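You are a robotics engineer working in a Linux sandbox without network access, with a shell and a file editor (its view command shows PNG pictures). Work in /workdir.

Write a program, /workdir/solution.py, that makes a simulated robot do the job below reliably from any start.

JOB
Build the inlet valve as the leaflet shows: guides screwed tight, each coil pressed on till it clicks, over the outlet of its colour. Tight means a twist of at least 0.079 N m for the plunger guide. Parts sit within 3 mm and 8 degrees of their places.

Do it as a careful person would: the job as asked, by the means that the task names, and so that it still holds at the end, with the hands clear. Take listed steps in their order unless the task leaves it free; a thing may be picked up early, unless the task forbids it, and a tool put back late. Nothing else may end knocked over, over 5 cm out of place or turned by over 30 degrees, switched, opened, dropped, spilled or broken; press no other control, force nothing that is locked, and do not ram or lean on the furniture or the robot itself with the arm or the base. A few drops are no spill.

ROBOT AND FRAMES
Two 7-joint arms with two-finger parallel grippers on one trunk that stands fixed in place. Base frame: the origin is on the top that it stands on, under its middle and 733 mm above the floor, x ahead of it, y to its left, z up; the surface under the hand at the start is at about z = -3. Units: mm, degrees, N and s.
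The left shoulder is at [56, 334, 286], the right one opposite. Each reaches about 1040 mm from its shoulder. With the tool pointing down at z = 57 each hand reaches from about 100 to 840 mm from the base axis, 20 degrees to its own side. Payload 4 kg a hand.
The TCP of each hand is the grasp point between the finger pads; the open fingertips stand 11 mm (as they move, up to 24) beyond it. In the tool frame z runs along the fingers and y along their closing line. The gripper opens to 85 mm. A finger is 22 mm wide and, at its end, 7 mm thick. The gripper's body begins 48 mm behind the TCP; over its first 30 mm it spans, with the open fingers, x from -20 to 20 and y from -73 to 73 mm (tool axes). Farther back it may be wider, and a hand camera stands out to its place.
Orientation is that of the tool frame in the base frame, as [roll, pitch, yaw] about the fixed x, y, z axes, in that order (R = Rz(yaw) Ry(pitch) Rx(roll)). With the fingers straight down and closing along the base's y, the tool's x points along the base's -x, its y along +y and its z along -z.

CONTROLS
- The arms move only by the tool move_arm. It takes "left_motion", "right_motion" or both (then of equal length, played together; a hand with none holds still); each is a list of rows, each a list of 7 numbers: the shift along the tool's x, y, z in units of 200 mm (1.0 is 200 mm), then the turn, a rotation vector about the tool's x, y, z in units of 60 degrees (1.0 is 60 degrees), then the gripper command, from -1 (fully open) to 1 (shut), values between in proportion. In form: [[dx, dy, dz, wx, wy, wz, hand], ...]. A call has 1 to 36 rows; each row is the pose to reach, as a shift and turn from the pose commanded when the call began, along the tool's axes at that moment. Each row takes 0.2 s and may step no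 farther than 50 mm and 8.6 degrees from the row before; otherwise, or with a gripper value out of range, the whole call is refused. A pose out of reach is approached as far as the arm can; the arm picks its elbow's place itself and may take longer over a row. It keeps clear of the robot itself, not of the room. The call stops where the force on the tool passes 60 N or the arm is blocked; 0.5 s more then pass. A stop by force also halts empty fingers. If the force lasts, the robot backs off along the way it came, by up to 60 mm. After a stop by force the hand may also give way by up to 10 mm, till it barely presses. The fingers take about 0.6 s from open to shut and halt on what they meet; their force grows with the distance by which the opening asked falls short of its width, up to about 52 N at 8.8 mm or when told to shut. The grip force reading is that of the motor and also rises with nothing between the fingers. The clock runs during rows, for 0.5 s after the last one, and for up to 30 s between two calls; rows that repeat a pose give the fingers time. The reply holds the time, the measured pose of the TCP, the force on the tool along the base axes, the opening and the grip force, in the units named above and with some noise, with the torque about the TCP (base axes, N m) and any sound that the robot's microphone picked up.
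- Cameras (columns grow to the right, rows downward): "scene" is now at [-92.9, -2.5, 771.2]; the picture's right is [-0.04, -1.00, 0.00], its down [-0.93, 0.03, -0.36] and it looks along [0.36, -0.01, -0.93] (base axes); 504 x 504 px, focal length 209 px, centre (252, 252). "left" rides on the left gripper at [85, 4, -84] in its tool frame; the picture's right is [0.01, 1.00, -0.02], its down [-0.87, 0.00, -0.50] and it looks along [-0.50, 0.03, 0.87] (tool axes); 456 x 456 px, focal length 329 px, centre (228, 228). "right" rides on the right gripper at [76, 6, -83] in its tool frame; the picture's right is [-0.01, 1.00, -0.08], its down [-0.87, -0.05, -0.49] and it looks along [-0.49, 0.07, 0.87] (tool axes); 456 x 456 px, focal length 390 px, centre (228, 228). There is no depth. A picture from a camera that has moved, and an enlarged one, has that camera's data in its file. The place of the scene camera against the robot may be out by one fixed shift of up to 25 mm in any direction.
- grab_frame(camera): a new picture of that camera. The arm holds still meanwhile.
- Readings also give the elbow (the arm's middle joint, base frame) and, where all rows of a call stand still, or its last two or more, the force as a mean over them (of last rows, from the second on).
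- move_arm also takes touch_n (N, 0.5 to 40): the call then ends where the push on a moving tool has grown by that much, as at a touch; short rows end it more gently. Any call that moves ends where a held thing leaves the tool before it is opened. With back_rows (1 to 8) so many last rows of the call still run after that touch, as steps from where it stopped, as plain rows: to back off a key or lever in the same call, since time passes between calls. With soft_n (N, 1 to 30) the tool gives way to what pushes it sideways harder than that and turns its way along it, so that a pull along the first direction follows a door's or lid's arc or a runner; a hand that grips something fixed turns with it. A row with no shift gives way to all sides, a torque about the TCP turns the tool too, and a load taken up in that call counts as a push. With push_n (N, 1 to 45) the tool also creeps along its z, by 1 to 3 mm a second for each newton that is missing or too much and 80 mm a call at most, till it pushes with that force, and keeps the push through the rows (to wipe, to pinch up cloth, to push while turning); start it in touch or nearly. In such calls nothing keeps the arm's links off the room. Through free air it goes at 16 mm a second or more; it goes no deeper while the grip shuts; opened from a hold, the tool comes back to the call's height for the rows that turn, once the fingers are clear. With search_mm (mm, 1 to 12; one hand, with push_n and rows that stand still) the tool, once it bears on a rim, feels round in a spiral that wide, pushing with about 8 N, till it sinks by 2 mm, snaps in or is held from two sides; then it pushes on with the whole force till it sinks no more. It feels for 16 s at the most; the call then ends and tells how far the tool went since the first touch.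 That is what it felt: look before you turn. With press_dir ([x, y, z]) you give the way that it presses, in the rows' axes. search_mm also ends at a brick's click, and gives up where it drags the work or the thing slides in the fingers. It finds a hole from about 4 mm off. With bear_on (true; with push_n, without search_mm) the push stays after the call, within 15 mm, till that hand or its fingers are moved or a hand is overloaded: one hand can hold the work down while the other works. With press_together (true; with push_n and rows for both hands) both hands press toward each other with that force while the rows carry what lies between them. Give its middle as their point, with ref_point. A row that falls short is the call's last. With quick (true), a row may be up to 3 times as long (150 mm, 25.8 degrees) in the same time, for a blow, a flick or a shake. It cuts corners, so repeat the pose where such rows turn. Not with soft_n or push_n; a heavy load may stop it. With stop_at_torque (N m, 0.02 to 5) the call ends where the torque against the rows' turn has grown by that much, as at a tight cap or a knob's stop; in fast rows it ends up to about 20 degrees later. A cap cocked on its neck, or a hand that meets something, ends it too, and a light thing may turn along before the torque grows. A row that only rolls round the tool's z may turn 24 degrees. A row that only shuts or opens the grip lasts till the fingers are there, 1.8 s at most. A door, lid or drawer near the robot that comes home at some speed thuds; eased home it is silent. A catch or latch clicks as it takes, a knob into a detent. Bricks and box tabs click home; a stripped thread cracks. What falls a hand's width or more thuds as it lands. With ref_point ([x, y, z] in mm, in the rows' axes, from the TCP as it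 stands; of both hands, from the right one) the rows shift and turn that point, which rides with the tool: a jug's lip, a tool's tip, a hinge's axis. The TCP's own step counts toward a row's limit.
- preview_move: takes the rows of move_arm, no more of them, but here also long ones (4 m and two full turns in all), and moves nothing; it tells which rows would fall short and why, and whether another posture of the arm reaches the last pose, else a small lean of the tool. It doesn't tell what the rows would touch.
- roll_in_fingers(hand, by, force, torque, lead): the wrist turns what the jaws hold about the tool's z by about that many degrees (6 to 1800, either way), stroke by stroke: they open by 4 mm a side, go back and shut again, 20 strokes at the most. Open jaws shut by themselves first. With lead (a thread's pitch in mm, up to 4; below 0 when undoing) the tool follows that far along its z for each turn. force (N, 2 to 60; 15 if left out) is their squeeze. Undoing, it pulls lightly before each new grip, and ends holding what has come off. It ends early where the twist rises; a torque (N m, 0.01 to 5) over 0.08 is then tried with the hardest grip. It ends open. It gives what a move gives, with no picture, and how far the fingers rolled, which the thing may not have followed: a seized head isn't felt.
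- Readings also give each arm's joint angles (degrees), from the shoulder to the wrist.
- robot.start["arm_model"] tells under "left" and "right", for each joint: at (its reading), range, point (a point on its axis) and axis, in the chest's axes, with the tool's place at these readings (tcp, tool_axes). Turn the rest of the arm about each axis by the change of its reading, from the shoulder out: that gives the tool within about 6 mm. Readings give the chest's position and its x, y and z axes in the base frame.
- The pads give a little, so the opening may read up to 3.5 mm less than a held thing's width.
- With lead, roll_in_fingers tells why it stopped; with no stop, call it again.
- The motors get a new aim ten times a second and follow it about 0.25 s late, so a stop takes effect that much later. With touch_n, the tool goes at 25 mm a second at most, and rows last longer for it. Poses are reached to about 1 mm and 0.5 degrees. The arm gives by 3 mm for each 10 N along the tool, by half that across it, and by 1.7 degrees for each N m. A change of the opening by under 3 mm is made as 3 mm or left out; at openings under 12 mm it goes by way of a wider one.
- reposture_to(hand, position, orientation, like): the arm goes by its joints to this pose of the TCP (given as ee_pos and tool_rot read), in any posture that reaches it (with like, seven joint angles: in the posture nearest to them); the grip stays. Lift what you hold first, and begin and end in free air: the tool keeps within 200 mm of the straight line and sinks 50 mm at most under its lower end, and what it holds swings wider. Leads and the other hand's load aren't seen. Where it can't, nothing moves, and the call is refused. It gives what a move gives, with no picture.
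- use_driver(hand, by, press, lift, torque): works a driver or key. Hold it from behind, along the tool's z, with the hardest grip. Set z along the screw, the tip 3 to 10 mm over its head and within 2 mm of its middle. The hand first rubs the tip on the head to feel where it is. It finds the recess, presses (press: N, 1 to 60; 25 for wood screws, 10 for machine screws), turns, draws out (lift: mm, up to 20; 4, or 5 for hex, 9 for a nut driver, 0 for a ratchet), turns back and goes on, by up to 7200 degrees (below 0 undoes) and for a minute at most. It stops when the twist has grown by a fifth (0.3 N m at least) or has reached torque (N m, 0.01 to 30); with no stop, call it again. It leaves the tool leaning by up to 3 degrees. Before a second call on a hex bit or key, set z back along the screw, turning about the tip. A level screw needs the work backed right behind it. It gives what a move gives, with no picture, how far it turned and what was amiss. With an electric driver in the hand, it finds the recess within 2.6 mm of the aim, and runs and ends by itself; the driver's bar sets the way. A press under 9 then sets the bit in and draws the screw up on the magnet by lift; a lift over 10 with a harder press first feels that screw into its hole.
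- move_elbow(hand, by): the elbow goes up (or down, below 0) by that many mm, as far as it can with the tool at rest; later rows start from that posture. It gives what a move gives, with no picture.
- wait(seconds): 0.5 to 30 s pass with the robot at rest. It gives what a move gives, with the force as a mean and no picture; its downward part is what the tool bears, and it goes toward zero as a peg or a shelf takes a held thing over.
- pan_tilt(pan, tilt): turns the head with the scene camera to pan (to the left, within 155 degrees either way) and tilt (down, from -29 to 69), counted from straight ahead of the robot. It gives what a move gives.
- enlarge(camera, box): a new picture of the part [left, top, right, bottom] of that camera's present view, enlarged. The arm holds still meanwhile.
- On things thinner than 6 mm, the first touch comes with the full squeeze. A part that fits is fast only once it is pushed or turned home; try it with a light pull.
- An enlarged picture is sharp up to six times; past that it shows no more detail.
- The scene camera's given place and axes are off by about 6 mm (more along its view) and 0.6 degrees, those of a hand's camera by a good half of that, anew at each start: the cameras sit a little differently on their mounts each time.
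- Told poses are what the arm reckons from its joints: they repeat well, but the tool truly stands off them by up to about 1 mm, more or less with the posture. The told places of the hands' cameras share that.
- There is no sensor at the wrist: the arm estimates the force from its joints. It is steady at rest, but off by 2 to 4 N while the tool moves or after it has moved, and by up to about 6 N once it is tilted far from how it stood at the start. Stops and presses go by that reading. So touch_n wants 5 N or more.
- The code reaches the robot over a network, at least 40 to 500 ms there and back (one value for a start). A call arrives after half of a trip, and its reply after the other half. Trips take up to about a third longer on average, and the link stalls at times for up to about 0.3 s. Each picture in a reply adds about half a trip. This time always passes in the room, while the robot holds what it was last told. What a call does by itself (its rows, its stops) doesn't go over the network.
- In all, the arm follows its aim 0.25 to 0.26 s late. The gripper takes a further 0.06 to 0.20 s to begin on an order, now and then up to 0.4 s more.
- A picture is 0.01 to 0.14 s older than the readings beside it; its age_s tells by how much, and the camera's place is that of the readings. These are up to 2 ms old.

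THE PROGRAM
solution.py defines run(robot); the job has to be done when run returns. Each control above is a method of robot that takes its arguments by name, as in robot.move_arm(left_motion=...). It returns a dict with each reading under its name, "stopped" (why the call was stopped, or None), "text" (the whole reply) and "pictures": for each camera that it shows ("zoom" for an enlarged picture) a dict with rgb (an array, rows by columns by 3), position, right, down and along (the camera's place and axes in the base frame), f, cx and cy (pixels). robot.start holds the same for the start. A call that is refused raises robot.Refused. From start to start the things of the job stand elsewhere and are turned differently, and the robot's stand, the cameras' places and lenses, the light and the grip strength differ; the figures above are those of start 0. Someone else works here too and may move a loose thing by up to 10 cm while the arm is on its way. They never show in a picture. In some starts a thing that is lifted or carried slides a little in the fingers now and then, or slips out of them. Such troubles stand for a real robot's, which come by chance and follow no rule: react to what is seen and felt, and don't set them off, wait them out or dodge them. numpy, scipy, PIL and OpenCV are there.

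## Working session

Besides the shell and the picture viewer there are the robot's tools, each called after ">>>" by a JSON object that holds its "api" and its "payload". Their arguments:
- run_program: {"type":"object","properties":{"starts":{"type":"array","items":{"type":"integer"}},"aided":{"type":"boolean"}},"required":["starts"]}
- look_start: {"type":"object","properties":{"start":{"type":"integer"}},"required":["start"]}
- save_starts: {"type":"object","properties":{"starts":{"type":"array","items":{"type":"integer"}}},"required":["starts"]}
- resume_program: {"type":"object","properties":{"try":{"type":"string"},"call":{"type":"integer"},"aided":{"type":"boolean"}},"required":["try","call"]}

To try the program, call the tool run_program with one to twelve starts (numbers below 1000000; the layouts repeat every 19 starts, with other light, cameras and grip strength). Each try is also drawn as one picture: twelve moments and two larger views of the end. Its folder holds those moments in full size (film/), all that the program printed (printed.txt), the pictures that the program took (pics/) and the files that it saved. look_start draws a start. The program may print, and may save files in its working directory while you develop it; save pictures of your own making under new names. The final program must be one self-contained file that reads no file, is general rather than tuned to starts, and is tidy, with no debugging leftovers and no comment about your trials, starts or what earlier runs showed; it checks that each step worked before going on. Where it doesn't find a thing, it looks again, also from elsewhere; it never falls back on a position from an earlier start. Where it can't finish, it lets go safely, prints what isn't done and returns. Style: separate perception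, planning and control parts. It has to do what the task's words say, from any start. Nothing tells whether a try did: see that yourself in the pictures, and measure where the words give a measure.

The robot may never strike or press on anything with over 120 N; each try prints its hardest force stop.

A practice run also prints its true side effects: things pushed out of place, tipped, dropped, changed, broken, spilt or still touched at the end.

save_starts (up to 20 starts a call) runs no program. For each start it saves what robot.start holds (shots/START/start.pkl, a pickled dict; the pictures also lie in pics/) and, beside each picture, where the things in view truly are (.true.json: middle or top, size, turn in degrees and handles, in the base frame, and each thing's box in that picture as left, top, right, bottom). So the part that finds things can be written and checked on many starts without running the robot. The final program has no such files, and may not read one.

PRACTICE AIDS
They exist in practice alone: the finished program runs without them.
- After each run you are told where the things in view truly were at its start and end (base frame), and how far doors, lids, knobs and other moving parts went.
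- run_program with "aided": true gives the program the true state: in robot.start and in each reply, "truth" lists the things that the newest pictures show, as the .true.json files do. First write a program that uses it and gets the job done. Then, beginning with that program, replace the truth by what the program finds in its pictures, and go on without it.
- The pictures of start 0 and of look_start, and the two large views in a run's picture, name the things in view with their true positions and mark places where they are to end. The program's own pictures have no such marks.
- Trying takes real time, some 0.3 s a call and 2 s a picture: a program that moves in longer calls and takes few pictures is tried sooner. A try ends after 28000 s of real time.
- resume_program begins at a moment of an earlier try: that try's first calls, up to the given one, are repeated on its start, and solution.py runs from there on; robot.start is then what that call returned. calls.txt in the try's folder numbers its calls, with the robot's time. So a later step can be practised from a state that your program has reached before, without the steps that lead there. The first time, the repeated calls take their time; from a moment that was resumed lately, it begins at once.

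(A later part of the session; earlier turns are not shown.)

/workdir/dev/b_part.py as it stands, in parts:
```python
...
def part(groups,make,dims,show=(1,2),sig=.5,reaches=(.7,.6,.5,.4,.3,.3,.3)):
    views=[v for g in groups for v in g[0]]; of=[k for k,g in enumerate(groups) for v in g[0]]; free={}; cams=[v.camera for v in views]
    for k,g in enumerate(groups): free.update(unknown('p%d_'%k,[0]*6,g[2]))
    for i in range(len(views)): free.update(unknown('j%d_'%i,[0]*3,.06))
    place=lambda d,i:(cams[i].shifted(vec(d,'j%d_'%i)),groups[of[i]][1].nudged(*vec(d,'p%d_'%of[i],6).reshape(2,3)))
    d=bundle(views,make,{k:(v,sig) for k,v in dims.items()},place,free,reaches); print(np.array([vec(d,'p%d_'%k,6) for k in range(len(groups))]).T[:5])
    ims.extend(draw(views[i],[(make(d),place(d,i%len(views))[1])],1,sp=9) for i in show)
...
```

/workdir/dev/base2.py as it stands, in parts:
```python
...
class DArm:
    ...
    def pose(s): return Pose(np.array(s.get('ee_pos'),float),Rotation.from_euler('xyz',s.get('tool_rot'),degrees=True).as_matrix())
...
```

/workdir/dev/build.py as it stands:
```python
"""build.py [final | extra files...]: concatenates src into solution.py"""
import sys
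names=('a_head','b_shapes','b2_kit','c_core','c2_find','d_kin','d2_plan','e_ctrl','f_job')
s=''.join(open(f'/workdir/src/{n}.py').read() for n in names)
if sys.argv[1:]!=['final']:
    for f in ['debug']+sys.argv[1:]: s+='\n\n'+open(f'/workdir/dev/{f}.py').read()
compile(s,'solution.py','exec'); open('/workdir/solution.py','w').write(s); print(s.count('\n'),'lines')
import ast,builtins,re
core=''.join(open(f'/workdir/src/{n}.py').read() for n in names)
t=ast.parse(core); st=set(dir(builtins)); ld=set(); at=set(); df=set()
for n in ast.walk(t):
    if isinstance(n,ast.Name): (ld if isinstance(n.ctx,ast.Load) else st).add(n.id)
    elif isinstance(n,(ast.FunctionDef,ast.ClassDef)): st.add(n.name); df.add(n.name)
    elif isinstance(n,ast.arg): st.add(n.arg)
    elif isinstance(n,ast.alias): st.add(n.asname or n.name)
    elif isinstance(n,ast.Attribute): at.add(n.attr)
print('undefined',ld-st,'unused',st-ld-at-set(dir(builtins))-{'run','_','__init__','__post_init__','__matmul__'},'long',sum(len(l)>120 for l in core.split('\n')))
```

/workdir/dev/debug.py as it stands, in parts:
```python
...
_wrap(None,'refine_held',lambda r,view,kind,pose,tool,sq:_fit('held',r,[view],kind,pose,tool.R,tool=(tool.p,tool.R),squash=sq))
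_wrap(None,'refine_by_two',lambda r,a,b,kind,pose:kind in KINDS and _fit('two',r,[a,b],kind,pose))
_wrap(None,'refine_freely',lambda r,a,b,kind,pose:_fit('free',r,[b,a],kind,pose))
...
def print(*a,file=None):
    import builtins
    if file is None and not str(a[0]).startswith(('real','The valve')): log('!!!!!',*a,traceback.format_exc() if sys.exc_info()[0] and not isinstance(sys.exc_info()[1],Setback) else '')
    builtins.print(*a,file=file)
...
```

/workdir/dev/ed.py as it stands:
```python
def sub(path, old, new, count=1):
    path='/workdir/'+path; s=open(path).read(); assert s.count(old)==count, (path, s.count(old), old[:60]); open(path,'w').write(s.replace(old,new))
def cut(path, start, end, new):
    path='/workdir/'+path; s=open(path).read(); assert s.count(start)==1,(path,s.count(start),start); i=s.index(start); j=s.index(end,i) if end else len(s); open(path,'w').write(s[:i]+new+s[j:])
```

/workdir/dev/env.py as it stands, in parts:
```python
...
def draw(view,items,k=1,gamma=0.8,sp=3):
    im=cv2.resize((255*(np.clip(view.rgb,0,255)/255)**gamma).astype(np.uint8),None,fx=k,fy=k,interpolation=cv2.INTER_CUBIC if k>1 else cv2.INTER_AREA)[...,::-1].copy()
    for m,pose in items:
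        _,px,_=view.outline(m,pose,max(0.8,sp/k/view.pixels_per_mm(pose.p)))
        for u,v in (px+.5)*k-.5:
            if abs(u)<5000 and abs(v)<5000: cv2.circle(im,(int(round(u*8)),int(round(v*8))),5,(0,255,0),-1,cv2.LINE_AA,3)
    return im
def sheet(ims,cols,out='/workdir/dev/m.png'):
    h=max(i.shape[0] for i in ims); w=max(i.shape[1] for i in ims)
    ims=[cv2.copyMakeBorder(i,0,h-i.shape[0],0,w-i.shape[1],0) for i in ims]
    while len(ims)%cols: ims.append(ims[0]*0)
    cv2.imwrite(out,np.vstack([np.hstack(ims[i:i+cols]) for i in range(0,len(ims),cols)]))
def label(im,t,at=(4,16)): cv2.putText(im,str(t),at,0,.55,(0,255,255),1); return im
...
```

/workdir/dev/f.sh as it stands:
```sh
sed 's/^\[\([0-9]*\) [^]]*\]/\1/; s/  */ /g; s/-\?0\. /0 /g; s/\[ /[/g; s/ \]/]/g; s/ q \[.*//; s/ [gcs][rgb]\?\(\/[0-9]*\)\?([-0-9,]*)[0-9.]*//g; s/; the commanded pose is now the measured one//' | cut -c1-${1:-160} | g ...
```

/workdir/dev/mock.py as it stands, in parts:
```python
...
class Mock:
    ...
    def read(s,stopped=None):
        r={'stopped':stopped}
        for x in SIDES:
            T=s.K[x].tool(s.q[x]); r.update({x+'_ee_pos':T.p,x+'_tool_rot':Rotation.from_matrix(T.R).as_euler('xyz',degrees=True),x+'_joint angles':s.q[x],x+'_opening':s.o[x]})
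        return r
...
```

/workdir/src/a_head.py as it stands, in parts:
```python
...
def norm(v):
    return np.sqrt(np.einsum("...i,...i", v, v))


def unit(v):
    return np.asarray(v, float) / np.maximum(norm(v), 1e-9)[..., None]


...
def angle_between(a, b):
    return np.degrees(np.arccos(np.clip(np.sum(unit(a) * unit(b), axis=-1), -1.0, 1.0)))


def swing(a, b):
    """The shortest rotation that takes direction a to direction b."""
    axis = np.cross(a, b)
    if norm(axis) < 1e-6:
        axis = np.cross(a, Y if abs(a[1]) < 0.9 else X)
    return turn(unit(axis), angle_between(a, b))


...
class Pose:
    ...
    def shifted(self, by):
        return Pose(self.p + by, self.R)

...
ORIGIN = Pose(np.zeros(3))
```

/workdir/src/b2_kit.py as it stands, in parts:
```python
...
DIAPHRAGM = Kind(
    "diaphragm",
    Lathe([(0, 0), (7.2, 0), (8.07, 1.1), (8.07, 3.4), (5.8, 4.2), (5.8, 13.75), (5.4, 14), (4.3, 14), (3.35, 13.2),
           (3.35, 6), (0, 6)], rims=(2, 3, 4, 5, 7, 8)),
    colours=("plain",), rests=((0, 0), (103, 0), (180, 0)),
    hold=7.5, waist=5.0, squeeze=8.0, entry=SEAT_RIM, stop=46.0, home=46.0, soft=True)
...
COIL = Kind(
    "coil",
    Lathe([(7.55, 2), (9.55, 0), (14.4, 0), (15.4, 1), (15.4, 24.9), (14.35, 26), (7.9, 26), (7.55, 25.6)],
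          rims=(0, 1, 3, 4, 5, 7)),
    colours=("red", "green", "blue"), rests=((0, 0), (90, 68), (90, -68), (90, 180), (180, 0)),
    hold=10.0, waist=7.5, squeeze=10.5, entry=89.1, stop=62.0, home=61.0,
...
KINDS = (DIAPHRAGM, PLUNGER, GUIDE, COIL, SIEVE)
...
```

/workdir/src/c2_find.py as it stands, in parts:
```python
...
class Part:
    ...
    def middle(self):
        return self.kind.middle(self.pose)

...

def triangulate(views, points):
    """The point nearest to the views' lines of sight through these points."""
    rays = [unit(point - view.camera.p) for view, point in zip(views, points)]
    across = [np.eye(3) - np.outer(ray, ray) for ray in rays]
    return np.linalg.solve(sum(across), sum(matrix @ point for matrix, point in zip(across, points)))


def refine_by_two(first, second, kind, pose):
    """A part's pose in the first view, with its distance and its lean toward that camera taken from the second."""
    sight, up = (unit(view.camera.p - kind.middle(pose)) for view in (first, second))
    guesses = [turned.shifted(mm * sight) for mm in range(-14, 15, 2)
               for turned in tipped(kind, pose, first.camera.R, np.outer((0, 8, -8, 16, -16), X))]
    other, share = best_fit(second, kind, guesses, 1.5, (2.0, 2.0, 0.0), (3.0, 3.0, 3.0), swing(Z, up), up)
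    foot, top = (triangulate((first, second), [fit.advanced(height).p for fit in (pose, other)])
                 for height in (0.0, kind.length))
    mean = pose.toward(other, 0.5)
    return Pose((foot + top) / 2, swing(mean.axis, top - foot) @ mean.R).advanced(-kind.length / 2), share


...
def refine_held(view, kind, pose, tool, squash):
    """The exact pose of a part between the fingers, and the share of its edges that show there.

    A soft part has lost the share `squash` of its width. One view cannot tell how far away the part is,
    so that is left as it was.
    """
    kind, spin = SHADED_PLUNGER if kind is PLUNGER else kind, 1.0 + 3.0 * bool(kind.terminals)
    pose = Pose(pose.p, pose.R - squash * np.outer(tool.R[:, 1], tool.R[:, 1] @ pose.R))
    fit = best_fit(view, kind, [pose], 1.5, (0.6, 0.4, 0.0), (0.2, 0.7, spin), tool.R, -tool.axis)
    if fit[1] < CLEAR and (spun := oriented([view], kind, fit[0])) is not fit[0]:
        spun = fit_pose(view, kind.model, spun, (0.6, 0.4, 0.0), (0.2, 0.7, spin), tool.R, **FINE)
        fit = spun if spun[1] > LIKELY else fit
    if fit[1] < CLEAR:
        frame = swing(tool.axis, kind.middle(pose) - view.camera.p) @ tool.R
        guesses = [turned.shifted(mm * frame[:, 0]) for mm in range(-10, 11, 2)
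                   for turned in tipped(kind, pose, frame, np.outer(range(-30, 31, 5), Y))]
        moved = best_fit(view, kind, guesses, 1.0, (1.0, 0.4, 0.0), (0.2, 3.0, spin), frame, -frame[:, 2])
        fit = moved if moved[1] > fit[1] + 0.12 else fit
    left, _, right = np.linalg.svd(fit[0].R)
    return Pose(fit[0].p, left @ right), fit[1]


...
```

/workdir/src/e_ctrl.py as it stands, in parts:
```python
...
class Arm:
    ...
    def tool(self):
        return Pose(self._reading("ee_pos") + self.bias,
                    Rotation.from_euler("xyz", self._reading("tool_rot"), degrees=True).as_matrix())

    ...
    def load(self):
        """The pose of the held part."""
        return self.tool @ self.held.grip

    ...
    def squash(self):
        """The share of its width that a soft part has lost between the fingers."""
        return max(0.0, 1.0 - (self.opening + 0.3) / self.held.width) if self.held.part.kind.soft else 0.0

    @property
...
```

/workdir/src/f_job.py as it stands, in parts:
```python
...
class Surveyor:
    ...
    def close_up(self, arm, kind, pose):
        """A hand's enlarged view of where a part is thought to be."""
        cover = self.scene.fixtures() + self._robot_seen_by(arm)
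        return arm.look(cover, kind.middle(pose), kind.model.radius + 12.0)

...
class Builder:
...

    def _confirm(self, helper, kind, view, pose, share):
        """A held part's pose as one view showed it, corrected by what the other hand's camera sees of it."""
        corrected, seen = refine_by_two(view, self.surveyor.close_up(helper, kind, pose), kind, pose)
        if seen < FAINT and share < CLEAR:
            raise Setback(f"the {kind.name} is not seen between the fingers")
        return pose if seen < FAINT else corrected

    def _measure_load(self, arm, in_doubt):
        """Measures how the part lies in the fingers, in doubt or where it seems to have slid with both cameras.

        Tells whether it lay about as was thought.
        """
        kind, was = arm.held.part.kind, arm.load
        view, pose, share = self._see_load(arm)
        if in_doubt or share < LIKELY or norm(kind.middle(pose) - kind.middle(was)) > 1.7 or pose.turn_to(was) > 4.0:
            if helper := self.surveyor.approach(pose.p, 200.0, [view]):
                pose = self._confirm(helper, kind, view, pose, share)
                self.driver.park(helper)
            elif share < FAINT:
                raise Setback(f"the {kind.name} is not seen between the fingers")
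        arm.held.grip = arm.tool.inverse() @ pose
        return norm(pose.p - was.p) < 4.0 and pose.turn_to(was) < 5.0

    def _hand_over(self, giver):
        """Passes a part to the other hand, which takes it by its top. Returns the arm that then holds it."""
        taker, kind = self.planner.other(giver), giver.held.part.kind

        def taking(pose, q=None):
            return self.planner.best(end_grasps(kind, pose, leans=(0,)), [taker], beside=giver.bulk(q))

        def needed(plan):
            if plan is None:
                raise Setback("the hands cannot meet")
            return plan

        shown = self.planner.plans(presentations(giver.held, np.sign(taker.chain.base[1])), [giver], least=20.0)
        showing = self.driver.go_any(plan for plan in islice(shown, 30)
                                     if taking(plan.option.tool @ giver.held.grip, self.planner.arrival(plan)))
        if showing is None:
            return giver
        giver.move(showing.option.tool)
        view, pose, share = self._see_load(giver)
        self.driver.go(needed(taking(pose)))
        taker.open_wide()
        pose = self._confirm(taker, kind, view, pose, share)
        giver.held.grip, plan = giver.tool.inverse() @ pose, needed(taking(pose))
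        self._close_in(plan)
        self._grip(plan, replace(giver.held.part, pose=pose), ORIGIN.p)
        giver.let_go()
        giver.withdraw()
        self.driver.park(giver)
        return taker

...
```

```bash
cd /workdir && for s in 224 226 228 218 220; do echo "=== $s"; sed -n '/=====/,$p' runs/050_start$s/log.txt | grep -E "took|held|two|!!!!|touch|examined|stopped" | bash dev/f.sh 135; done
```

```text
=== 224
108 took right diaphragm o 5.3 gf 76.9 grip [-0.38 -0.69 9.18]
112 !!!!! TEST RELEASE
113 !!!!! diaphragm over the red outlet: the diaphragm slipped out of the fingers 
147 took left diaphragm o 7.6 gf 55.2 grip [-5.99 0.15 -5.24]
154 held diap 0.63 d [0.2 -0.1 0] rot [0 0.1 -0.2] ERR [0.1 -0.3 0.6] tilt 50/50 d023_held
160 two diap 0.28 d [-0.4 0.7 0.3] rot [-0.8 -0.6 -0.7] ERR [-0.7 0.4 -0.2] tilt 50/49 d024_two
167 took right diaphragm o 7.3 gf 55.8 grip [-0.79 -0.09 7.99]
175 held diap 0.49 d [0.8 0.5 0] rot [0 0 -0.1] ERR [-0.1 -0.1 0.4] tilt 0/0 d025_held
179 move_arm r [321.0, 42.9, 68.3] F [-0.5, -0.6, 0.9] o 5.3 touch []
182 examined diaphragm over the red outlet 46.000081751283446
201 took left diaphragm o 5.3 gf 77.0 grip [-3.46 -0.07 7.59]
205 !!!!! TEST RELEASE
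206 !!!!! diaphragm over the blue outlet: the diaphragm slipped out of the fingers 
246 took left coil o 30.0 gf 70.1 grip [0.01 -0.34 10.04]
252 move_arm l [224.3, -90.1, 24.3] F [-1.6, 1.5, 1.9] o 30.0 touch []
290 took left diaphragm o 7.6 gf 61.2 grip [-5.65 0.04 -5.9]
297 held diap 0.55 d [-0.4 0.2 0] rot [0 0.4 0.4] ERR [0 -0.6 0.4] tilt 51/50 d040_held
303 two diap 0.30 d [0.5 1.3 -0.1] rot [-0.6 0.7 0.8] ERR [1. 0.1 -0.4] tilt 51/50 d041_two
303 !!!!! diaphragm over the blue outlet: the diaphragm is not seen between the fingers 
310 move_arm l [496.2, 0.1, 18.2] F [-1.4, -0.3, 2.2] o 7.3 touch []
325 took left diaphragm o 7.6 gf 57.3 grip [-6.31 0.39 -5.53]
331 held diap 0.61 d [-0.5 -0.3 0] rot [0 0.5 -0.6] ERR [-0.3 0 1.2] tilt 51/51 d045_held
336 two diap 0.30 d [0.3 0.7 -0.1] rot [0.4 0.7 0.9] ERR [0.3 -0.3 0.3] tilt 51/51 d046_two
343 took right diaphragm o 7.6 gf 58.4 grip [-0.75 0.18 7.61]
351 held diap 0.54 d [1.2 -0.4 0] rot [0 -0.1 0.1] ERR [0.4 0.2 -0.4] tilt 1/0 d047_held
355 move_arm r [331.5, -7.9, 68.7] F [-1.2, -0.9, -1.1] o 5.3 touch []
358 examined diaphragm over the blue outlet 46.00001437337365
371 took right diaphragm o 5.3 gf 76.5 grip [3.33 0.13 7.37]
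375 !!!!! TEST RELEASE
376 !!!!! diaphragm over the green outlet: the diaphragm slipped out of the fingers 
412 took left diaphragm o 7.6 gf 58.0 grip [-6.24 0.22 -5.2]
418 held diap 0.64 d [0.6 -0.5 0] rot [0 0.2 0.7] ERR [-0.4 -0.2 0.5] tilt 49/50 d056_held
424 two diap 0.25 d [-0.7 -1.2 0.1] rot [-10.2 0.3 0] ERR [-0.9 -1.8 0] tilt 49/40 d057_two
431 took right diaphragm o 7.3 gf 53.6 grip [-0.13 0.41 8.3]
439 held diap 0.66 d [0.6 -0.5 0] rot [0 0.1 0] ERR [0 0.2 0.4] tilt 1/0 d058_held
446 examined diaphragm over the green outlet 46.00018658580206
446 !!!!! dev limit Traceback (most recent call last):
=== 226
104 took right diaphragm o 6.0 gf 20.3 grip [0.02 0.14 7.78]
108 !!!!! TEST RELEASE
109 !!!!! diaphragm over the red outlet: the diaphragm slipped out of the fingers 
140 took left diaphragm o 5.3 gf 89.2 grip [-0.31 -0.44 7.48]
146 held diap 0.48 d [-1. -0.4 0] rot [0 0.2 0.1] ERR [0.1 -1.3 -0.5] tilt 1/0 d023_held
150 move_arm l [266.9, 107.2, 78.3] F [-0.2, -0.8, 1.5] o 5.3 touch []
153 examined diaphragm over the red outlet 45.999998941703375
166 took left diaphragm o 6.0 gf 22.7 grip [-0.04 -0.32 7.78]
170 !!!!! TEST RELEASE
171 !!!!! diaphragm over the blue outlet: the diaphragm slipped out of the fingers 
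202 took right diaphragm o 8.5 gf 27.2 grip [5.64 0.03 -1.26]
209 held diap 0.58 d [1.1 -0.4 0] rot [0 0.3 0.1] ERR [0.7 -1.2 -1.1] tilt 50/49 d032_held
215 two diap 0.22 d [-1. 0.6 -0.2] rot [-6.5 -0.6 1.] ERR [-1.2 0.2 1.] tilt 50/56 d033_two
222 move_arm l [400.4, 26.2, 190.8] F [0.8, 0.7, -0.8] o 5.3 stopped in row 1 (right hand): the held thing left the tool []
222 took left diaphragm o 5.3 gf 88.8 grip [-0.25 1.71 8.29]
231 held diap 0.42 d [0.4 -1.9 0] rot [0 -0.1 0.3] ERR [1.1 0.5 -1.] tilt 5/0 d034_held
237 two diap 0.23 d [3.3 -2.2 4.8] rot [1.6 1. -0.1] ERR [3.7 -3.3 5.8] tilt 4/2 d035_two
237 !!!!! diaphragm over the blue outlet: the diaphragm is not seen between the fingers 
245 move_arm l [182.0, -90.0, 34.1] F [1.5, 2.2, 1.9] o 5.3 touch []
260 took left diaphragm o 5.3 gf 89.6 grip [0.07 -0.19 8.38]
266 held diap 0.68 d [-0.3 -0.1 0] rot [0 0.1 -0.1] ERR [-0.7 -0.1 -0.2] tilt 0/0 d039_held
270 move_arm l [264.8, 57.3, 78.7] F [-0.4, -0.1, 2.1] o 5.3 touch []
273 examined diaphragm over the blue outlet 46.00000415384014
305 took left diaphragm o 8.1 gf 25.9 grip [6.49 0.29 -0.44]
314 held diap 0.65 d [-0.1 -0.6 0] rot [0 0.4 0.5] ERR [1.4 -0.3 -0.2] tilt 51/50 d046_held
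319 two diap 0.30 d [0.5 0 -0.7] rot [-2.3 -0.1 -0.2] ERR [0.8 0.3 0.6] tilt 51/47 d047_two
326 move_arm r [399.9, -24.2, 187.7] F [-1.6, -1.9, 1.4] o 6.0 stopped in row 1 (left hand): the held thing left the tool []
326 took right diaphragm o 6.0 gf 26.5 grip [-0.59 -2.44 6.67]
333 !!!!! TEST RELEASE
334 !!!!! diaphragm over the green outlet: the diaphragm slipped out of the fingers 
364 took right diaphragm o 8.1 gf 30.9 grip [5.77 -0.08 -4.87]
373 held diap 0.69 d [0.2 0 0] rot [0 0.3 0.5] ERR [0.1 -0.5 -0.1] tilt 51/50 d052_held
379 two diap 0.26 d [0 -0.1 0.5] rot [-0.7 -0.7 0.8] ERR [-0.5 0.8 0.6] tilt 51/51 d053_two
386 took left diaphragm o 6.0 gf 26.3 grip [-0.35 -0.77 8.1]
396 held diap 0.56 d [1.6 0.8 0] rot [0 -0.2 -0.1] ERR [0.4 -0.2 -0.6] tilt 1/0 d054_held
403 two diap 0.21 d [1.4 0.8 -2.] rot [-0.7 -1.7 0] ERR [1. 0.6 -1.4] tilt 1/2 d055_two
403 !!!!! diaphragm over the green outlet: the diaphragm is not seen between the fingers 
411 move_arm l [180.7, -89.0, 33.5] F [0.3, 2.2, 1.8] o 6.0 touch []
426 took left diaphragm o 5.5 gf 28.3 grip [0.52 0.55 8.58]
432 held diap 0.59 d [-0.4 -0.8 0] rot [0 0.2 -0.2] ERR [-0.2 -0.1 -0.3] tilt 1/0 d059_held
436 move_arm l [264.0, 4.7, 79.0] F [1.9, 0.9, 1.5] o 5.5 touch []
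439 examined diaphragm over the green outlet 46.00007422608971
439 !!!!! dev limit Traceback (most recent call last):
=== 228
104 took right diaphragm o 6.1 gf 13.0 grip [0.28 -0.54 8.48]
108 !!!!! TEST RELEASE
109 !!!!! diaphragm over the red outlet: the diaphragm slipped out of the fingers 
140 took left diaphragm o 5.3 gf 45.2 grip [-0.49 -0.17 7.98]
146 held diap 0.54 d [-0.3 0.2 0] rot [0 0.1 0] ERR [-0.1 -0.5 0.1] tilt 0/0 d023_held
150 move_arm l [384.2, 39.3, 75.2] F [-0.7, 0.5, 2.9] o 5.3 touch []
153 examined diaphragm over the red outlet 46.000028579356126
166 took left diaphragm o 6.1 gf 11.2 grip [-0.88 0.11 8.68]
170 !!!!! TEST RELEASE
171 !!!!! diaphragm over the blue outlet: the diaphragm slipped out of the fingers 
202 took left diaphragm o 6.1 gf 12.9 grip [0.15 -0.2 7.98]
208 held diap 0.63 d [0.2 -0.1 0] rot [0.1 0 -0.5] ERR [-0.3 0.6 -0.4] tilt 1/0 d032_held
212 move_arm l [382.4, -11.9, 75.1] F [0.6, 2.1, 1.7] o 6.1 touch []
215 examined diaphragm over the blue outlet 46.00003083057929
228 took left diaphragm o 8.4 gf 12.9 grip [6.27 0.14 -5.2]
235 held diap 0.78 d [0.5 -0.3 0] rot [0 -0.4 -0.6] ERR [0.9 -0.2 0.5] tilt 51/51 d037_held
241 two diap 0.26 d [0.5 0.2 -0.1] rot [0.4 -0.1 -0.2] ERR [0.7 -0.8 0.1] tilt 51/51 d038_two
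248 took right diaphragm o 8.4 gf 18.5 grip [0.49 0.36 8.02]
254 !!!!! TEST RELEASE
255 !!!!! diaphragm over the green outlet: the diaphragm slipped out of the fingers 
277 examined diaphragm over the red outlet 46.00002181534039
280 examined diaphragm over the blue outlet 46.000021916924275
320 took left coil o 30.0 gf 42.7 grip [-0.03 -0.42 10.74]
326 move_arm l [270.0, -1.3, 31.4] F [2.5, 2.0, 2.1] o 30.0 touch []
350 took left diaphragm o 6.8 gf 34.5 grip [-9.05 6.83 -6.81]
356 move_arm l [236.4, -43.9, 23.3] F [1.2, 0.1, 2.1] o 6.8 touch []
371 took left diaphragm o 8.4 gf 12.9 grip [5.83 0.42 -5.6]
378 held diap 0.77 d [-0.4 -0.3 0] rot [0 0.1 0.3] ERR [0.1 -0.1 0.6] tilt 49/50 d061_held
384 two diap 0.22 d [0.9 0.3 0.1] rot [-10.1 0 1.2] ERR [0.9 -0.2 -0.3] tilt 49/39 d062_two
391 took right diaphragm o 5.7 gf 40.0 grip [0.31 0.12 6.87]
399 held diap 0.55 d [-0.1 0.3 0] rot [0 0 0.1] ERR [-0.3 0.5 -0.1] tilt 0/0 d063_held
403 move_arm r [381.3, -63.2, 74.1] F [-0.8, 0.5, 1.3] o 5.7 touch []
406 examined diaphragm over the green outlet 46.000010671499155
406 !!!!! dev limit Traceback (most recent call last):
=== 218
107 took left diaphragm o 6.8 gf 21.9 grip [0.36 -0.64 8.18]
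111 !!!!! TEST RELEASE
112 !!!!! diaphragm over the red outlet: the diaphragm slipped out of the fingers 
143 took left diaphragm o 6.0 gf 59.8 grip [-0.35 0.04 8.19]
149 held diap 0.57 d [0.1 -0.1 0] rot [0 0 0.] ERR [1.3 -0.8 0.2] tilt 1/0 d023_held
153 move_arm l [272.5, 61.8, 78.0] F [0.0, 1.0, 1.9] o 6.0 touch []
160 examined diaphragm over the red outlet 46.00004086424998
179 took right diaphragm o 6.8 gf 21.3 grip [0.49 0.53 8.38]
183 !!!!! TEST RELEASE
184 !!!!! diaphragm over the blue outlet: the diaphragm slipped out of the fingers 
214 took left diaphragm o 9.2 gf 26.0 grip [-5.64 -0.26 -4.11]
221 held diap 0.68 d [-0.6 0.5 0] rot [0 0.1 0] ERR [-0.7 -0.8 1.7] tilt 50/50 d033_held
227 two diap 0.25 d [0.6 0.6 0.3] rot [-0.8 -0.6 -0.8] ERR [-0.2 -1.2 -0.2] tilt 50/50 d034_two
234 took right diaphragm o 8.8 gf 36.0 grip [0.42 0.11 8.45]
243 held diap 0.50 d [-0.5 0.4 0] rot [0 -0.1 -0.4] ERR [2.3 -0.5 -0.4] tilt 2/0 d035_held
247 move_arm r [281.9, 12.1, 79.7] F [0.6, -2.4, 1.5] o 6.8 touch []
250 examined diaphragm over the blue outlet 46.000033215856504
268 took left diaphragm o 7.2 gf 19.2 grip [5.25 0.12 5.97]
277 move_arm l [407.4, -124.7, 27.0] F [1.0, 0.0, -0.1] o 7.2 touch []
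292 took left diaphragm o 6.5 gf 22.8 grip [-0.06 -0.47 8.38]
296 !!!!! TEST RELEASE
297 !!!!! diaphragm over the green outlet: the diaphragm slipped out of the fingers 
338 took right coil o 30.0 gf 59.1 grip [0.01 -0.12 16.34]
344 move_arm r [404.3, -134.7, 39.0] F [-0.9, 0.1, 0.6] o 30.0 touch []
359 took right diaphragm o 9.5 gf 24.7 grip [-6.03 0.22 -4.53]
367 held diap 0.65 d [0.6 0.6 0] rot [0 -0.4 0] ERR [2. 0.9 -0.6] tilt 92/90 d056_held
371 two diap 0.23 d [-6.6 8.1 0.6] rot [-0.5 0 4.7] ERR [-4.6 7.5 -0.3] tilt 92/90 d057_two
378 took left diaphragm o 6.5 gf 13.2 grip [-0.37 0.09 7.51]
387 held diap 0.59 d [2. 0 -0.] rot [0 0.2 -0.4] ERR [-1.3 0.3 0.3] tilt 2/0 d058_held
391 two diap 0.26 d [-0.6 -8.5 -12.2] rot [4. 0.3 0] ERR [-0.4 -9.8 -12.5] tilt 2/4 d059_two
399 move_arm l [292.3, -41.8, 77.6] F [-1.5, 0.1, 0.1] o 7.2 touch []
410 examined diaphragm over the green outlet 46.00004776109238
410 !!!!! dev limit Traceback (most recent call last):
=== 220
104 took right diaphragm o 5.5 gf 16.3 grip [-0.3 -0.47 7.98]
108 !!!!! TEST RELEASE
109 !!!!! diaphragm over the red outlet: the diaphragm slipped out of the fingers 
139 took left diaphragm o 6.0 gf 13.8 grip [-0.43 -0.21 7.58]
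145 held diap 0.58 d [0.5 0.7 0] rot [0 -0.1 0] ERR [0.2 -0.2 -0.2] tilt 0/0 d023_held
149 move_arm l [262.6, 36.1, 77.0] F [-2.5, -1.4, 2.4] o 6.0 touch []
152 examined diaphragm over the red outlet 46.00003479931364
170 took right diaphragm o 5.5 gf 16.3 grip [-3.16 -0.74 7.97]
174 !!!!! TEST RELEASE
175 !!!!! diaphragm over the blue outlet: the diaphragm slipped out of the fingers 
208 took left diaphragm o 8.0 gf 17.9 grip [5.88 0.52 -2.96]
214 held diap 0.63 d [0.4 -0.4 0] rot [0 -0.1 0] ERR [-0.1 0.1 0.8] tilt 50/50 d032_held
220 two diap 0.30 d [0.9 0.2 -0.9] rot [0.7 0.4 0.4] ERR [0.8 0.8 -1.6] tilt 50/51 d033_two
227 took right diaphragm o 8.5 gf 25.1 grip [0.25 -0.57 8.47]
235 held diap 0.66 d [1.2 0.5 0] rot [-0.1 0 0.9] ERR [0.5 -0.1 0.6] tilt 4/0 d034_held
239 move_arm r [264.1, -16.2, 78.2] F [1.4, -0.8, -1.0] o 5.5 touch []
242 examined diaphragm over the blue outlet 45.999999365601944
263 took left diaphragm o 7.2 gf 16.8 grip [2.34 7.38 -0.33]
269 move_arm l [440.0, -96.9, 28.9] F [-1.3, -0.6, 2.7] o 7.2 touch []
284 took left diaphragm o 8.0 gf 14.4 grip [5.88 0.13 -2.98]
291 held diap 0.70 d [0 0 -0.] rot [0 0.4 0.2] ERR [-0.1 0.4 0.7] tilt 51/50 d042_held
297 two diap 0.26 d [0.9 -0.3 -1.8] rot [-13.2 1.9 1.] ERR [0.6 -0.7 -2.2] tilt 51/37 d043_two
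304 took right diaphragm o 8.0 gf 27.9 grip [0.46 -0.03 7.98]
311 !!!!! TEST RELEASE
312 !!!!! diaphragm over the green outlet: the diaphragm slipped out of the fingers 
343 took right diaphragm o 5.2 gf 46.3 grip [0.23 -0.33 8.28]
349 held diap 0.66 d [-0.4 0.4 0] rot [0 0 -0.3] ERR [0.4 -0.1 0.7] tilt 0/0 d048_held
353 move_arm r [266.6, -66.8, 77.8] F [0.6, 0.7, -0.7] o 5.2 touch []
356 examined diaphragm over the green outlet 46.0000141670609
356 !!!!! dev limit Traceback (most recent call last):
```

```bash
cd /workdir && python3 - <<'EOF'
exec(open('/workdir/dev/ed.py').read())
f='src/c2_find.py'
sub(f,'''def triangulate(views, points):''','''def squashed(pose, squash):
    """A pose that also flattens its part along the vector `squash`, by that vector's length as a share."""
    return Pose(pose.p, pose.R - np.outer(squash, unit(squash) @ pose.R))


def unsquashed(pose):
    left, _, right = np.linalg.svd(pose.R)
    return Pose(pose.p, left @ right)


def triangulate(views, points):''')
sub(f,'''def refine_by_two(first, second, kind, pose):''','''def refine_by_two(first, second, kind, pose, squash=ORIGIN.p):''')
sub(f,'''    guesses = [turned.shifted(mm * sight) for mm in range(-14, 15, 2)''','''    guesses = [squashed(turned.shifted(mm * sight), squash) for mm in range(-14, 15, 2)''')
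sub(f,'''(3.0, 3.0, 3.0), swing(Z, up), up)
''','''(3.0, 3.0, 3.0), swing(Z, up), up)
    other = unsquashed(other)
''')
sub(f,'''    A soft part has lost the share `squash` of its width. One view cannot tell how far away the part is,
    so that is left as it was.
''','''    A soft part is flattened by `squash`. One view cannot tell how far away the part is, so that is left as it was.
''')
sub(f,'''    pose = Pose(pose.p, pose.R - squash * np.outer(tool.R[:, 1], tool.R[:, 1] @ pose.R))
''','''    pose = squashed(pose, squash)
''')
sub(f,'''    left, _, right = np.linalg.svd(fit[0].R)
    return Pose(fit[0].p, left @ right), fit[1]
''','''    return unsquashed(fit[0]), fit[1]
''')
sub('src/e_ctrl.py','''        """The share of its width that a soft part has lost between the fingers."""
        return max(0.0, 1.0 - (self.opening + 0.3) / self.held.width) if self.held.part.kind.soft else 0.0
''','''        """The fingers' closing line, as long as the share of its width that a soft part has lost between them."""
        return self.held.part.kind.soft * max(0.0, 1.0 - (self.opening + 0.3) / self.held.width) * self.tool.R[:, 1]
''')
j='src/f_job.py'
sub(j,'''    def _confirm(self, helper, kind, view, pose, share):
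        """A held part's pose as one view showed it, corrected by what the other hand's camera sees of it."""
        corrected, seen = refine_by_two(view, self.surveyor.close_up(helper, kind, pose), kind, pose)
''','''    def _confirm(self, arm, view, pose, share):
        """A held part's pose as one view showed it, corrected by what the other hand's camera sees of it."""
        kind, helper = arm.held.part.kind, self.planner.other(arm)
        corrected, seen = refine_by_two(view, self.surveyor.close_up(helper, kind, pose), kind, pose, arm.squash)
''')
sub(j,'''self._confirm(helper, kind, view, pose, share)''','''self._confirm(arm, view, pose, share)''')
sub(j,'''self._confirm(taker, kind, view, pose, share)''','''self._confirm(giver, view, pose, share)''')
sub('dev/debug.py','''lambda r,a,b,kind,pose:kind in KINDS''','''lambda r,a,b,kind,pose,sq=0:kind in KINDS''')
EOF
cat > dev/t_sq.py <<'EOF'
exec(open('/workdir/dev/env.py').read())
ims=[]
for f in sorted(glob.glob('/workdir/runs/05*/d*_two.pkl')+glob.glob('/workdir/runs/04*/d*_two.pkl')):
    d=load(f)
    if d['items'][0][0] is not DIAPHRAGM.model: continue
    n=int(os.path.basename(f)[1:4]); h=glob.glob(os.path.dirname(f)+'/d%03d_held.pkl'%(n-1))
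    if not h: continue
    h=load(h[0]); sq=h['squash']*h['tool'].R[:,1] if np.ndim(h['squash'])==0 else h['squash']
    T=[t for t in (d['truth'] or [])+(h['truth'] or []) if 'diaph' in t['name']]
    if not T: continue
    g=d['guess']; t=min(T,key=lambda t:norm(np.array(t['centre'])-g.p))
    def e(p): return '%4.1f/%3.0f'%(norm(DIAPHRAGM.middle(p)-t['centre']),angle_between(p.axis,Z)-t['tilt'])
    a,sa=refine_by_two(*d['views'],DIAPHRAGM,g); b,sb=refine_by_two(*d['views'],DIAPHRAGM,g,sq)
    print(f[14:-8],'sq %.2f'%norm(sq),'first',e(g),'| plain %.2f'%sa,e(a),'| squashed %.2f'%sb,e(b),flush=True)
    ims.append(label(cv2.resize(draw(d['views'][1],[(DIAPHRAGM.model,squashed(b,sq))]),(240,240)),'%s %.2f'%(f[23:-8],sb)))
sheet(ims,6)
last=None
for f in sorted(glob.glob('/workdir/runs/050_start226/d*.pkl')):
    for t in pickle.load(open(f,'rb')).get('truth') or []:
        if 'leaflet' in t['name'] and (t['centre'],t['yaw'])!=last: last=(t['centre'],t['yaw']); print(f[-14:],last)
EOF
python3 dev/build.py && python3 dev/t_sq.py
```

```text
2483 lines
undefined {'setback', 'refusal'} unused set() long 0
041_start68/d038 sq 0.39 first  1.0/  0 | plain 0.36  1.6/  0 | squashed 0.76  1.3/ -0
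045_start207/d030 sq 0.25 first  1.1/ -2 | plain 0.28  5.5/ -1 | squashed 0.56  0.5/ -1
045_start207/d033 sq 0.25 first  2.0/ -1 | plain 0.20  4.4/ -1 | squashed 0.51  0.7/ -2
050_start218/d034 sq 0.41 first  2.0/  0 | plain 0.26  1.2/ -1 | squashed 0.67  1.7/  0
050_start218/d057 sq 0.39 first  2.2/ -2 | plain 0.23  8.7/ -1 | squashed 0.57  7.5/ -3
050_start218/d059 sq 0.35 first  1.4/ -2 | plain 0.27 15.9/  2 | squashed 0.46  1.6/ -1
050_start220/d033 sq 0.49 first  0.8/  0 | plain 0.30  1.8/  1 | squashed 0.62  1.4/  0
050_start220/d043 sq 0.49 first  0.8/ -1 | plain 0.26  2.4/-14 | squashed 0.65  0.7/  1
050_start224/d024 sq 0.51 first  0.7/  0 | plain 0.28  0.9/ -1 | squashed 0.60  0.9/ -0
050_start224/d041 sq 0.51 first  1.3/ -1 | plain 0.30  1.1/ -1 | squashed 0.60  0.7/ -0
050_start224/d046 sq 0.51 first  1.0/ -0 | plain 0.29  0.5/ -0 | squashed 0.58  0.5/  0
050_start224/d057 sq 0.51 first  0.6/  1 | plain 0.24  2.0/ -9 | squashed 0.53  0.2/ -1
050_start226/d033 sq 0.45 first  1.3/ -1 | plain 0.23  1.2/  3 | squashed 0.59  1.0/  1
050_start226/d035 sq 0.52 first  1.6/ -4 | plain 0.21  7.2/ -0 | squashed 0.51  1.4/ -3
050_start226/d047 sq 0.48 first  1.4/ -1 | plain 0.29  1.3/ -3 | squashed 0.71  1.4/ -0
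050_start226/d053 sq 0.48 first  1.1/ -1 | plain 0.27  1.1/ -0 | squashed 0.60  0.8/ -0
050_start226/d055 sq 0.46 first  0.8/ -1 | plain 0.17  9.7/  1 | squashed 0.56  0.4/  1
050_start228/d038 sq 0.46 first  1.0/ -0 | plain 0.28  1.4/ -1 | squashed 0.63  1.1/  0
050_start228/d062 sq 0.46 first  0.6/  1 | plain 0.22  1.0/-10 | squashed 0.61  0.5/ -1
/d017_rest.pkl ([562.0, 115.0, 132.0], -102.0)
/d052_held.pkl ([563.0, 114.0, 132.0], -102.0)
```

View /workdir/dev/m.png

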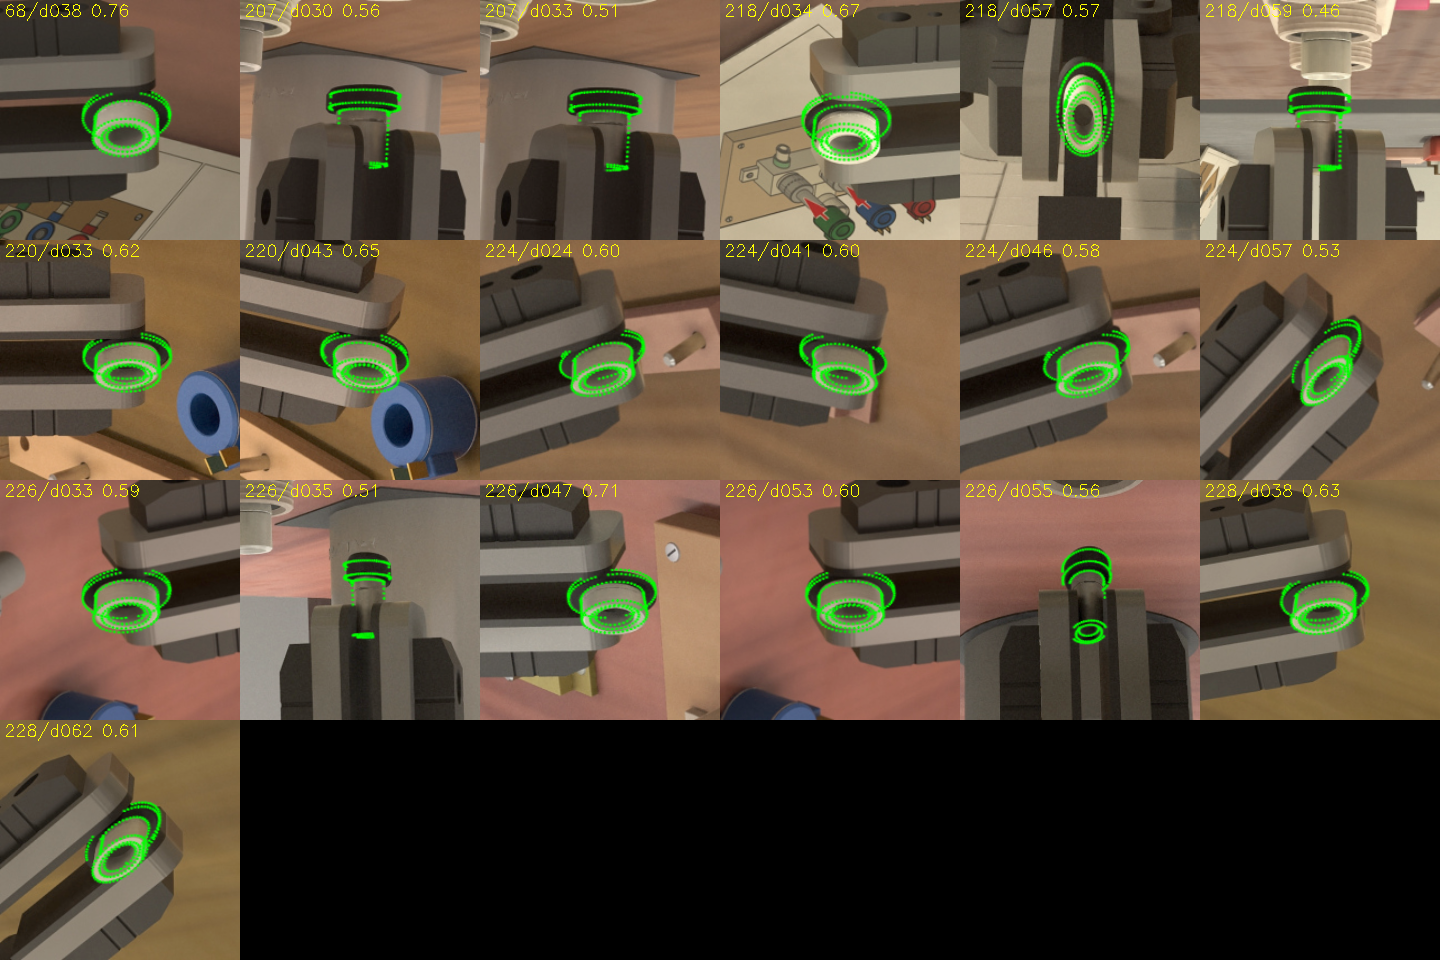

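```bash
cd /workdir && cat > dev/t_ang.py <<'EOF'
exec(open('/workdir/dev/env.py').read())
rows=[]
for f in sorted(glob.glob('/workdir/runs/0[345]*/d*_two.pkl')):
    d=pickle.load(open(f,'rb')); name,p,R=d['items'][0]; k=[k for k in KINDS if k.name==name]
    if not k: continue
    k=k[0]; g=Pose(*d['guess']); T=[t for t in d.get('truth') or [] if t['name'].endswith(name)]
    if not T or k is COIL: continue
    t=min(T,key=lambda t:norm(np.array(t['centre'])-g.p))
    a=angle_between(*[np.array(v['cam'][0])-k.middle(g) for v in d['views']])
    rows.append((a,name[:4],norm(k.middle(g)-t['centre']),norm(k.middle(Pose(p,R))-t['centre']),f[14:-8]))
rows.sort(); print(len(rows),np.percentile([r[0] for r in rows],[0,5,25,50,75,95,100]))
for r in rows[:8]+rows[-8:]: print('%.0f %s %.1f -> %.1f %s'%r)
for f in sorted(glob.glob('/workdir/runs/050_start226/d0[345]*.pkl')):
    print(f[-13:-4],[t['centre'] for t in pickle.load(open(f,'rb')).get('truth') or [] if 'leaflet' in t['name']],end=';')
EOF
python3 dev/t_ang.py; echo; grep -E "colours" runs/050_start226/log.txt | cut -c1-250; awk -F'[[ ]' '$2>=273 && $2<=374' runs/050_start226/log.txt | cut -c1-190; grep -n -A12 "^LEAFLET" src/b2_kit.py | head -60
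```

```text
212 [ 26.72  31.48  59.2   96.   135.24 155.1  174.67]
27 plun 1.2 -> 1.1 032_start2/d043
29 plun 0.6 -> 0.7 035_start11/d055
29 plun 0.7 -> 0.5 035_start10/d058
29 guid 0.9 -> 0.7 032_start8/d066
30 diap 0.8 -> 0.7 032_start2/d022
30 plun 0.8 -> 1.2 032_start8/d062
30 plun 0.9 -> 0.9 031_start9/d058
30 plun 128.6 -> 123.8 035_start13/d060
159 guid 1.5 -> 1.6 036_start7/d075
160 guid 1.1 -> 2.0 038_start60/d095
161 guid 0.4 -> 0.7 032_start8/d078
161 diap 2.2 -> 8.8 050_start218/d057
164 guid 0.8 -> 1.0 040_start99/d133
166 guid 1.2 -> 2.2 042_start101/d209
168 guid 1.1 -> 3.6 042_start101/d196
175 guid 0.8 -> 2.2 037_start44/d075
d030_rest [[562.0, 115.0, 132.0]];d031_last [[562.0, 115.0, 132.0]];d032_held [[562.0, 115.0, 132.0]];/d033_two [[562.0, 115.0, 132.0]];d034_held [[562.0, 115.0, 132.0]];/d035_two [[562.0, 115.0, 132.0]];d036_find [];d037_rest [[562.0, 115.0, 132.0]];d038_last [[562.0, 115.0, 132.0]];d039_held [[562.0, 115.0, 132.0]];d040_seat [[562.0, 115.0, 132.0]];d041_find [];d042_find [];d043_find [];d044_rest [];d045_last [];d046_held [[562.0, 115.0, 132.0]];/d047_two [[562.0, 115.0, 132.0]];d048_find [];d049_find [];d050_rest [];d051_last [];d052_held [[563.0, 114.0, 132.0]];/d053_two [[563.0, 114.0, 132.0]];d054_held [[563.0, 114.0, 132.0]];/d055_two [[563.0, 114.0, 132.0]];d056_find [];d057_rest [[563.0, 114.0, 132.0]];d058_last [[563.0, 114.0, 132.0]];d059_held [[563.0, 114.0, 132.0]];
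[91 161s/120] colours ('red', 'blue', 'green') scene error [-3.86  3.63 -3.2 ] [ 0.38 -0.05  0.93] rack [270.09 292.29   0.12] leaflet [469.44 135.53   2.11]
[273 413s/357] seat diap 0.75 d [-0.   0.4 -0. ] rot [0.  0.1 0. ] ERR [-0.1  0.6  0.1] tilt 0/0 d040_seat
[273 413s/357] examined diaphragm over the blue outlet 46.00000415384014
[273 413s/357] ===== diaphragm over the green outlet
[274 414s/358]    route left 2
[289 423s/376] found p(270,336,17)0.82 p(269,291,17)0.74 p(268,246,17)0.77 cb(266,-140,13)0.98 cg(235,-82,13)0.93 g/103(340,-98,12)1.01 cr(157,-328,13)0.98 g/103(39,131,12)0.99 g/103(367,64,
[289 423s/376] go left [286. 515. 176.] tilt 0 yaw -140 cost 0.0/0.4 open 85.0 q [-39   9   0 125   0  46   0]
[293 436s/382] found d/103(161,480,6)1.01 d042_find
[293 436s/383] go left [176. 480.  30.] tilt 19 yaw -34 cost 4.3/6.1 open 22.14 q [-54  20   1 124  -1  55 -89]
[296 441s/388] found p(270,338,17)0.73 p(269,293,17)0.73 d/103(161,480,6)0.94 d043_find
[297 441s/389] rest diap 0.58 d [ 0.3 -0.7 -0. ] rot [0.1 0.1 4.3] ERR [-0.5  0.1 -0. ] tilt 103/103 d044_rest
[297 441s/390] go left [176. 477.  30.] tilt 19 yaw -45 cost 4.3/5.7 open 22.14 q [-50  20  -1 124   2  55 -86]
[302 447s/394] last diap 0.59 d [-0.1  0.2 -0. ] rot [0.1 0.1 0.1] ERR [-0.6  0.3 -0. ] tilt 103/103 d045_last
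[305 453s/397] took left diaphragm o 8.1 gf 25.9 grip [ 6.49  0.29 -0.44]
[307 456s/403] go left [400.  23. 179.] tilt 53 yaw 90 cost 5.5/7.0 open 24.14 q [  4  24   4 123 -69  61 142]
[308 456s/403] REFUSED reposture_to was refused: it found no way there; nothing moved
[314 472s/444] held diap 0.65 d [-0.1 -0.6  0. ] rot [-0.   0.4  0.5] ERR [ 1.4 -0.3 -0.2] tilt 51/50 d046_held
[314 472s/445] go right [399. -24. 190.] tilt 50 yaw 176 cost 0.0/1.9 open 25.6 q [  2  16   6 121 -60  64  37]
[319 479s/452] two diap 0.30 d [ 0.5 -0.  -0.7] rot [-2.3 -0.1 -0.2] ERR [0.8 0.3 0.6] tilt 51/47 d047_two
[319 479s/453] go right [399. -24. 190.] tilt 50 yaw 176 cost 0.0/1.2 open 25.6 q [  2  16   6 121 -60  64  37]
[326 490s/461]   move_arm r  [399.9, -24.2, 187.7] F [-1.6, -1.9, 1.4] o 6.0 stopped in row 1 (left hand): the held thing left the tool; the commanded pose is now the measured one  []
[326 490s/461] took right diaphragm o 6.0 gf 26.5 grip [-0.59 -2.44  6.67]
[326 490s/461] let go o 3.7 at [135.81 -52.36 170.4 ]
[329 492s/464]    route left 2
[333 501s/472] !!!!! TEST RELEASE
[334 502s/473] !!!!! diaphragm over the green outlet: the diaphragm slipped out of the fingers 
[335 503s/474]    route right 2
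[350 510s/493] found p(270,336,17)0.77 p(268,246,17)0.76 p(269,291,17)0.68 cb(266,-140,13)0.98 cg(235,-82,13)0.93 g/103(340,-98,12)1.01 cr(157,-328,13)0.98 g/103(39,131,12)0.99 g/103(367,64,
[350 510s/493] ===== diaphragm over the green outlet
[350 510s/493] go right [ 437. -364.   29.] tilt 0 yaw 150 cost 0.9/1.5 open 30.14 q [ -5  22   0 114   0  44 -25]
[354 522s/502] found d/103(448,-369,6)0.89 d049_find
[355 522s/504] rest diap 0.62 d [-0.1 -0.1 -0. ] rot [-0.1 -0.1  6.8] ERR [ 0.2  0.3 -0. ] tilt 103/103 d050_rest
[355 522s/504] go right [ 437. -365.   29.] tilt 0 yaw 157 cost 0.9/1.2 open 30.14 q [ -6  22   0 114   0  44 -18]
[361 529s/509] last diap 0.67 d [-0.  -0.2 -0. ] rot [-0.  -0.1  0.1] ERR [ 0.2  0.1 -0. ] tilt 103/103 d051_last
[364 536s/513] took right diaphragm o 8.1 gf 30.9 grip [ 5.77 -0.08 -4.87]
[366 539s/516] go right [400. -19. 177.] tilt 53 yaw -90 cost 5.5/6.6 open 24.14 q [  4  24   4 124 -70  60 142]
[367 539s/516] REFUSED reposture_to was refused: it found no way there; nothing moved
[373 551s/529] held diap 0.69 d [ 0.2 -0.  -0. ] rot [-0.   0.3  0.5] ERR [ 0.1 -0.5 -0.1] tilt 51/50 d052_held
[373 551s/529] go left [401.  24. 190.] tilt 50 yaw 180 cost 0.0/2.6 open 25.6 q [  2  17   6 119 -59  66  41]
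28:LEAFLET_LEAN = Pose(np.zeros(3), turn(Y, 28.0))
29:LEAFLET = Model(Box((0, -210, 0), (1, 210, 299)),
30-                *[Rod((0, y, 7), (0, y, 270)) for y in (-201, -100.5, 0, 100.5, 201)],
31-                *[Rod((0, -201, z), (0, 201, z)) for z in (7, 139, 270)])
32:LEAFLET_BULK = Model(Box((-2, -216, -2), (25, 216, 305)), Box((0, -216, -2), (100, 216, 200)))
33-WALL = Model(Box((215, -1500, 0), (400, 1500, 1500)))
34-
35-
36-@dataclass(eq=False)
37-class Kind:
38-    """A kind of part. Heights count from its foot, as it stands the right way up."""
39-    name: str
40-    body: Lathe
41-    colours: tuple
42-    rests: tuple        # the (tilt, spin) in which it can rest on a table
43-    hold: float         # height of the fingertips when it is gripped by its top
44-    waist: float        # and how high the fingers reach when it is gripped by its foot
```

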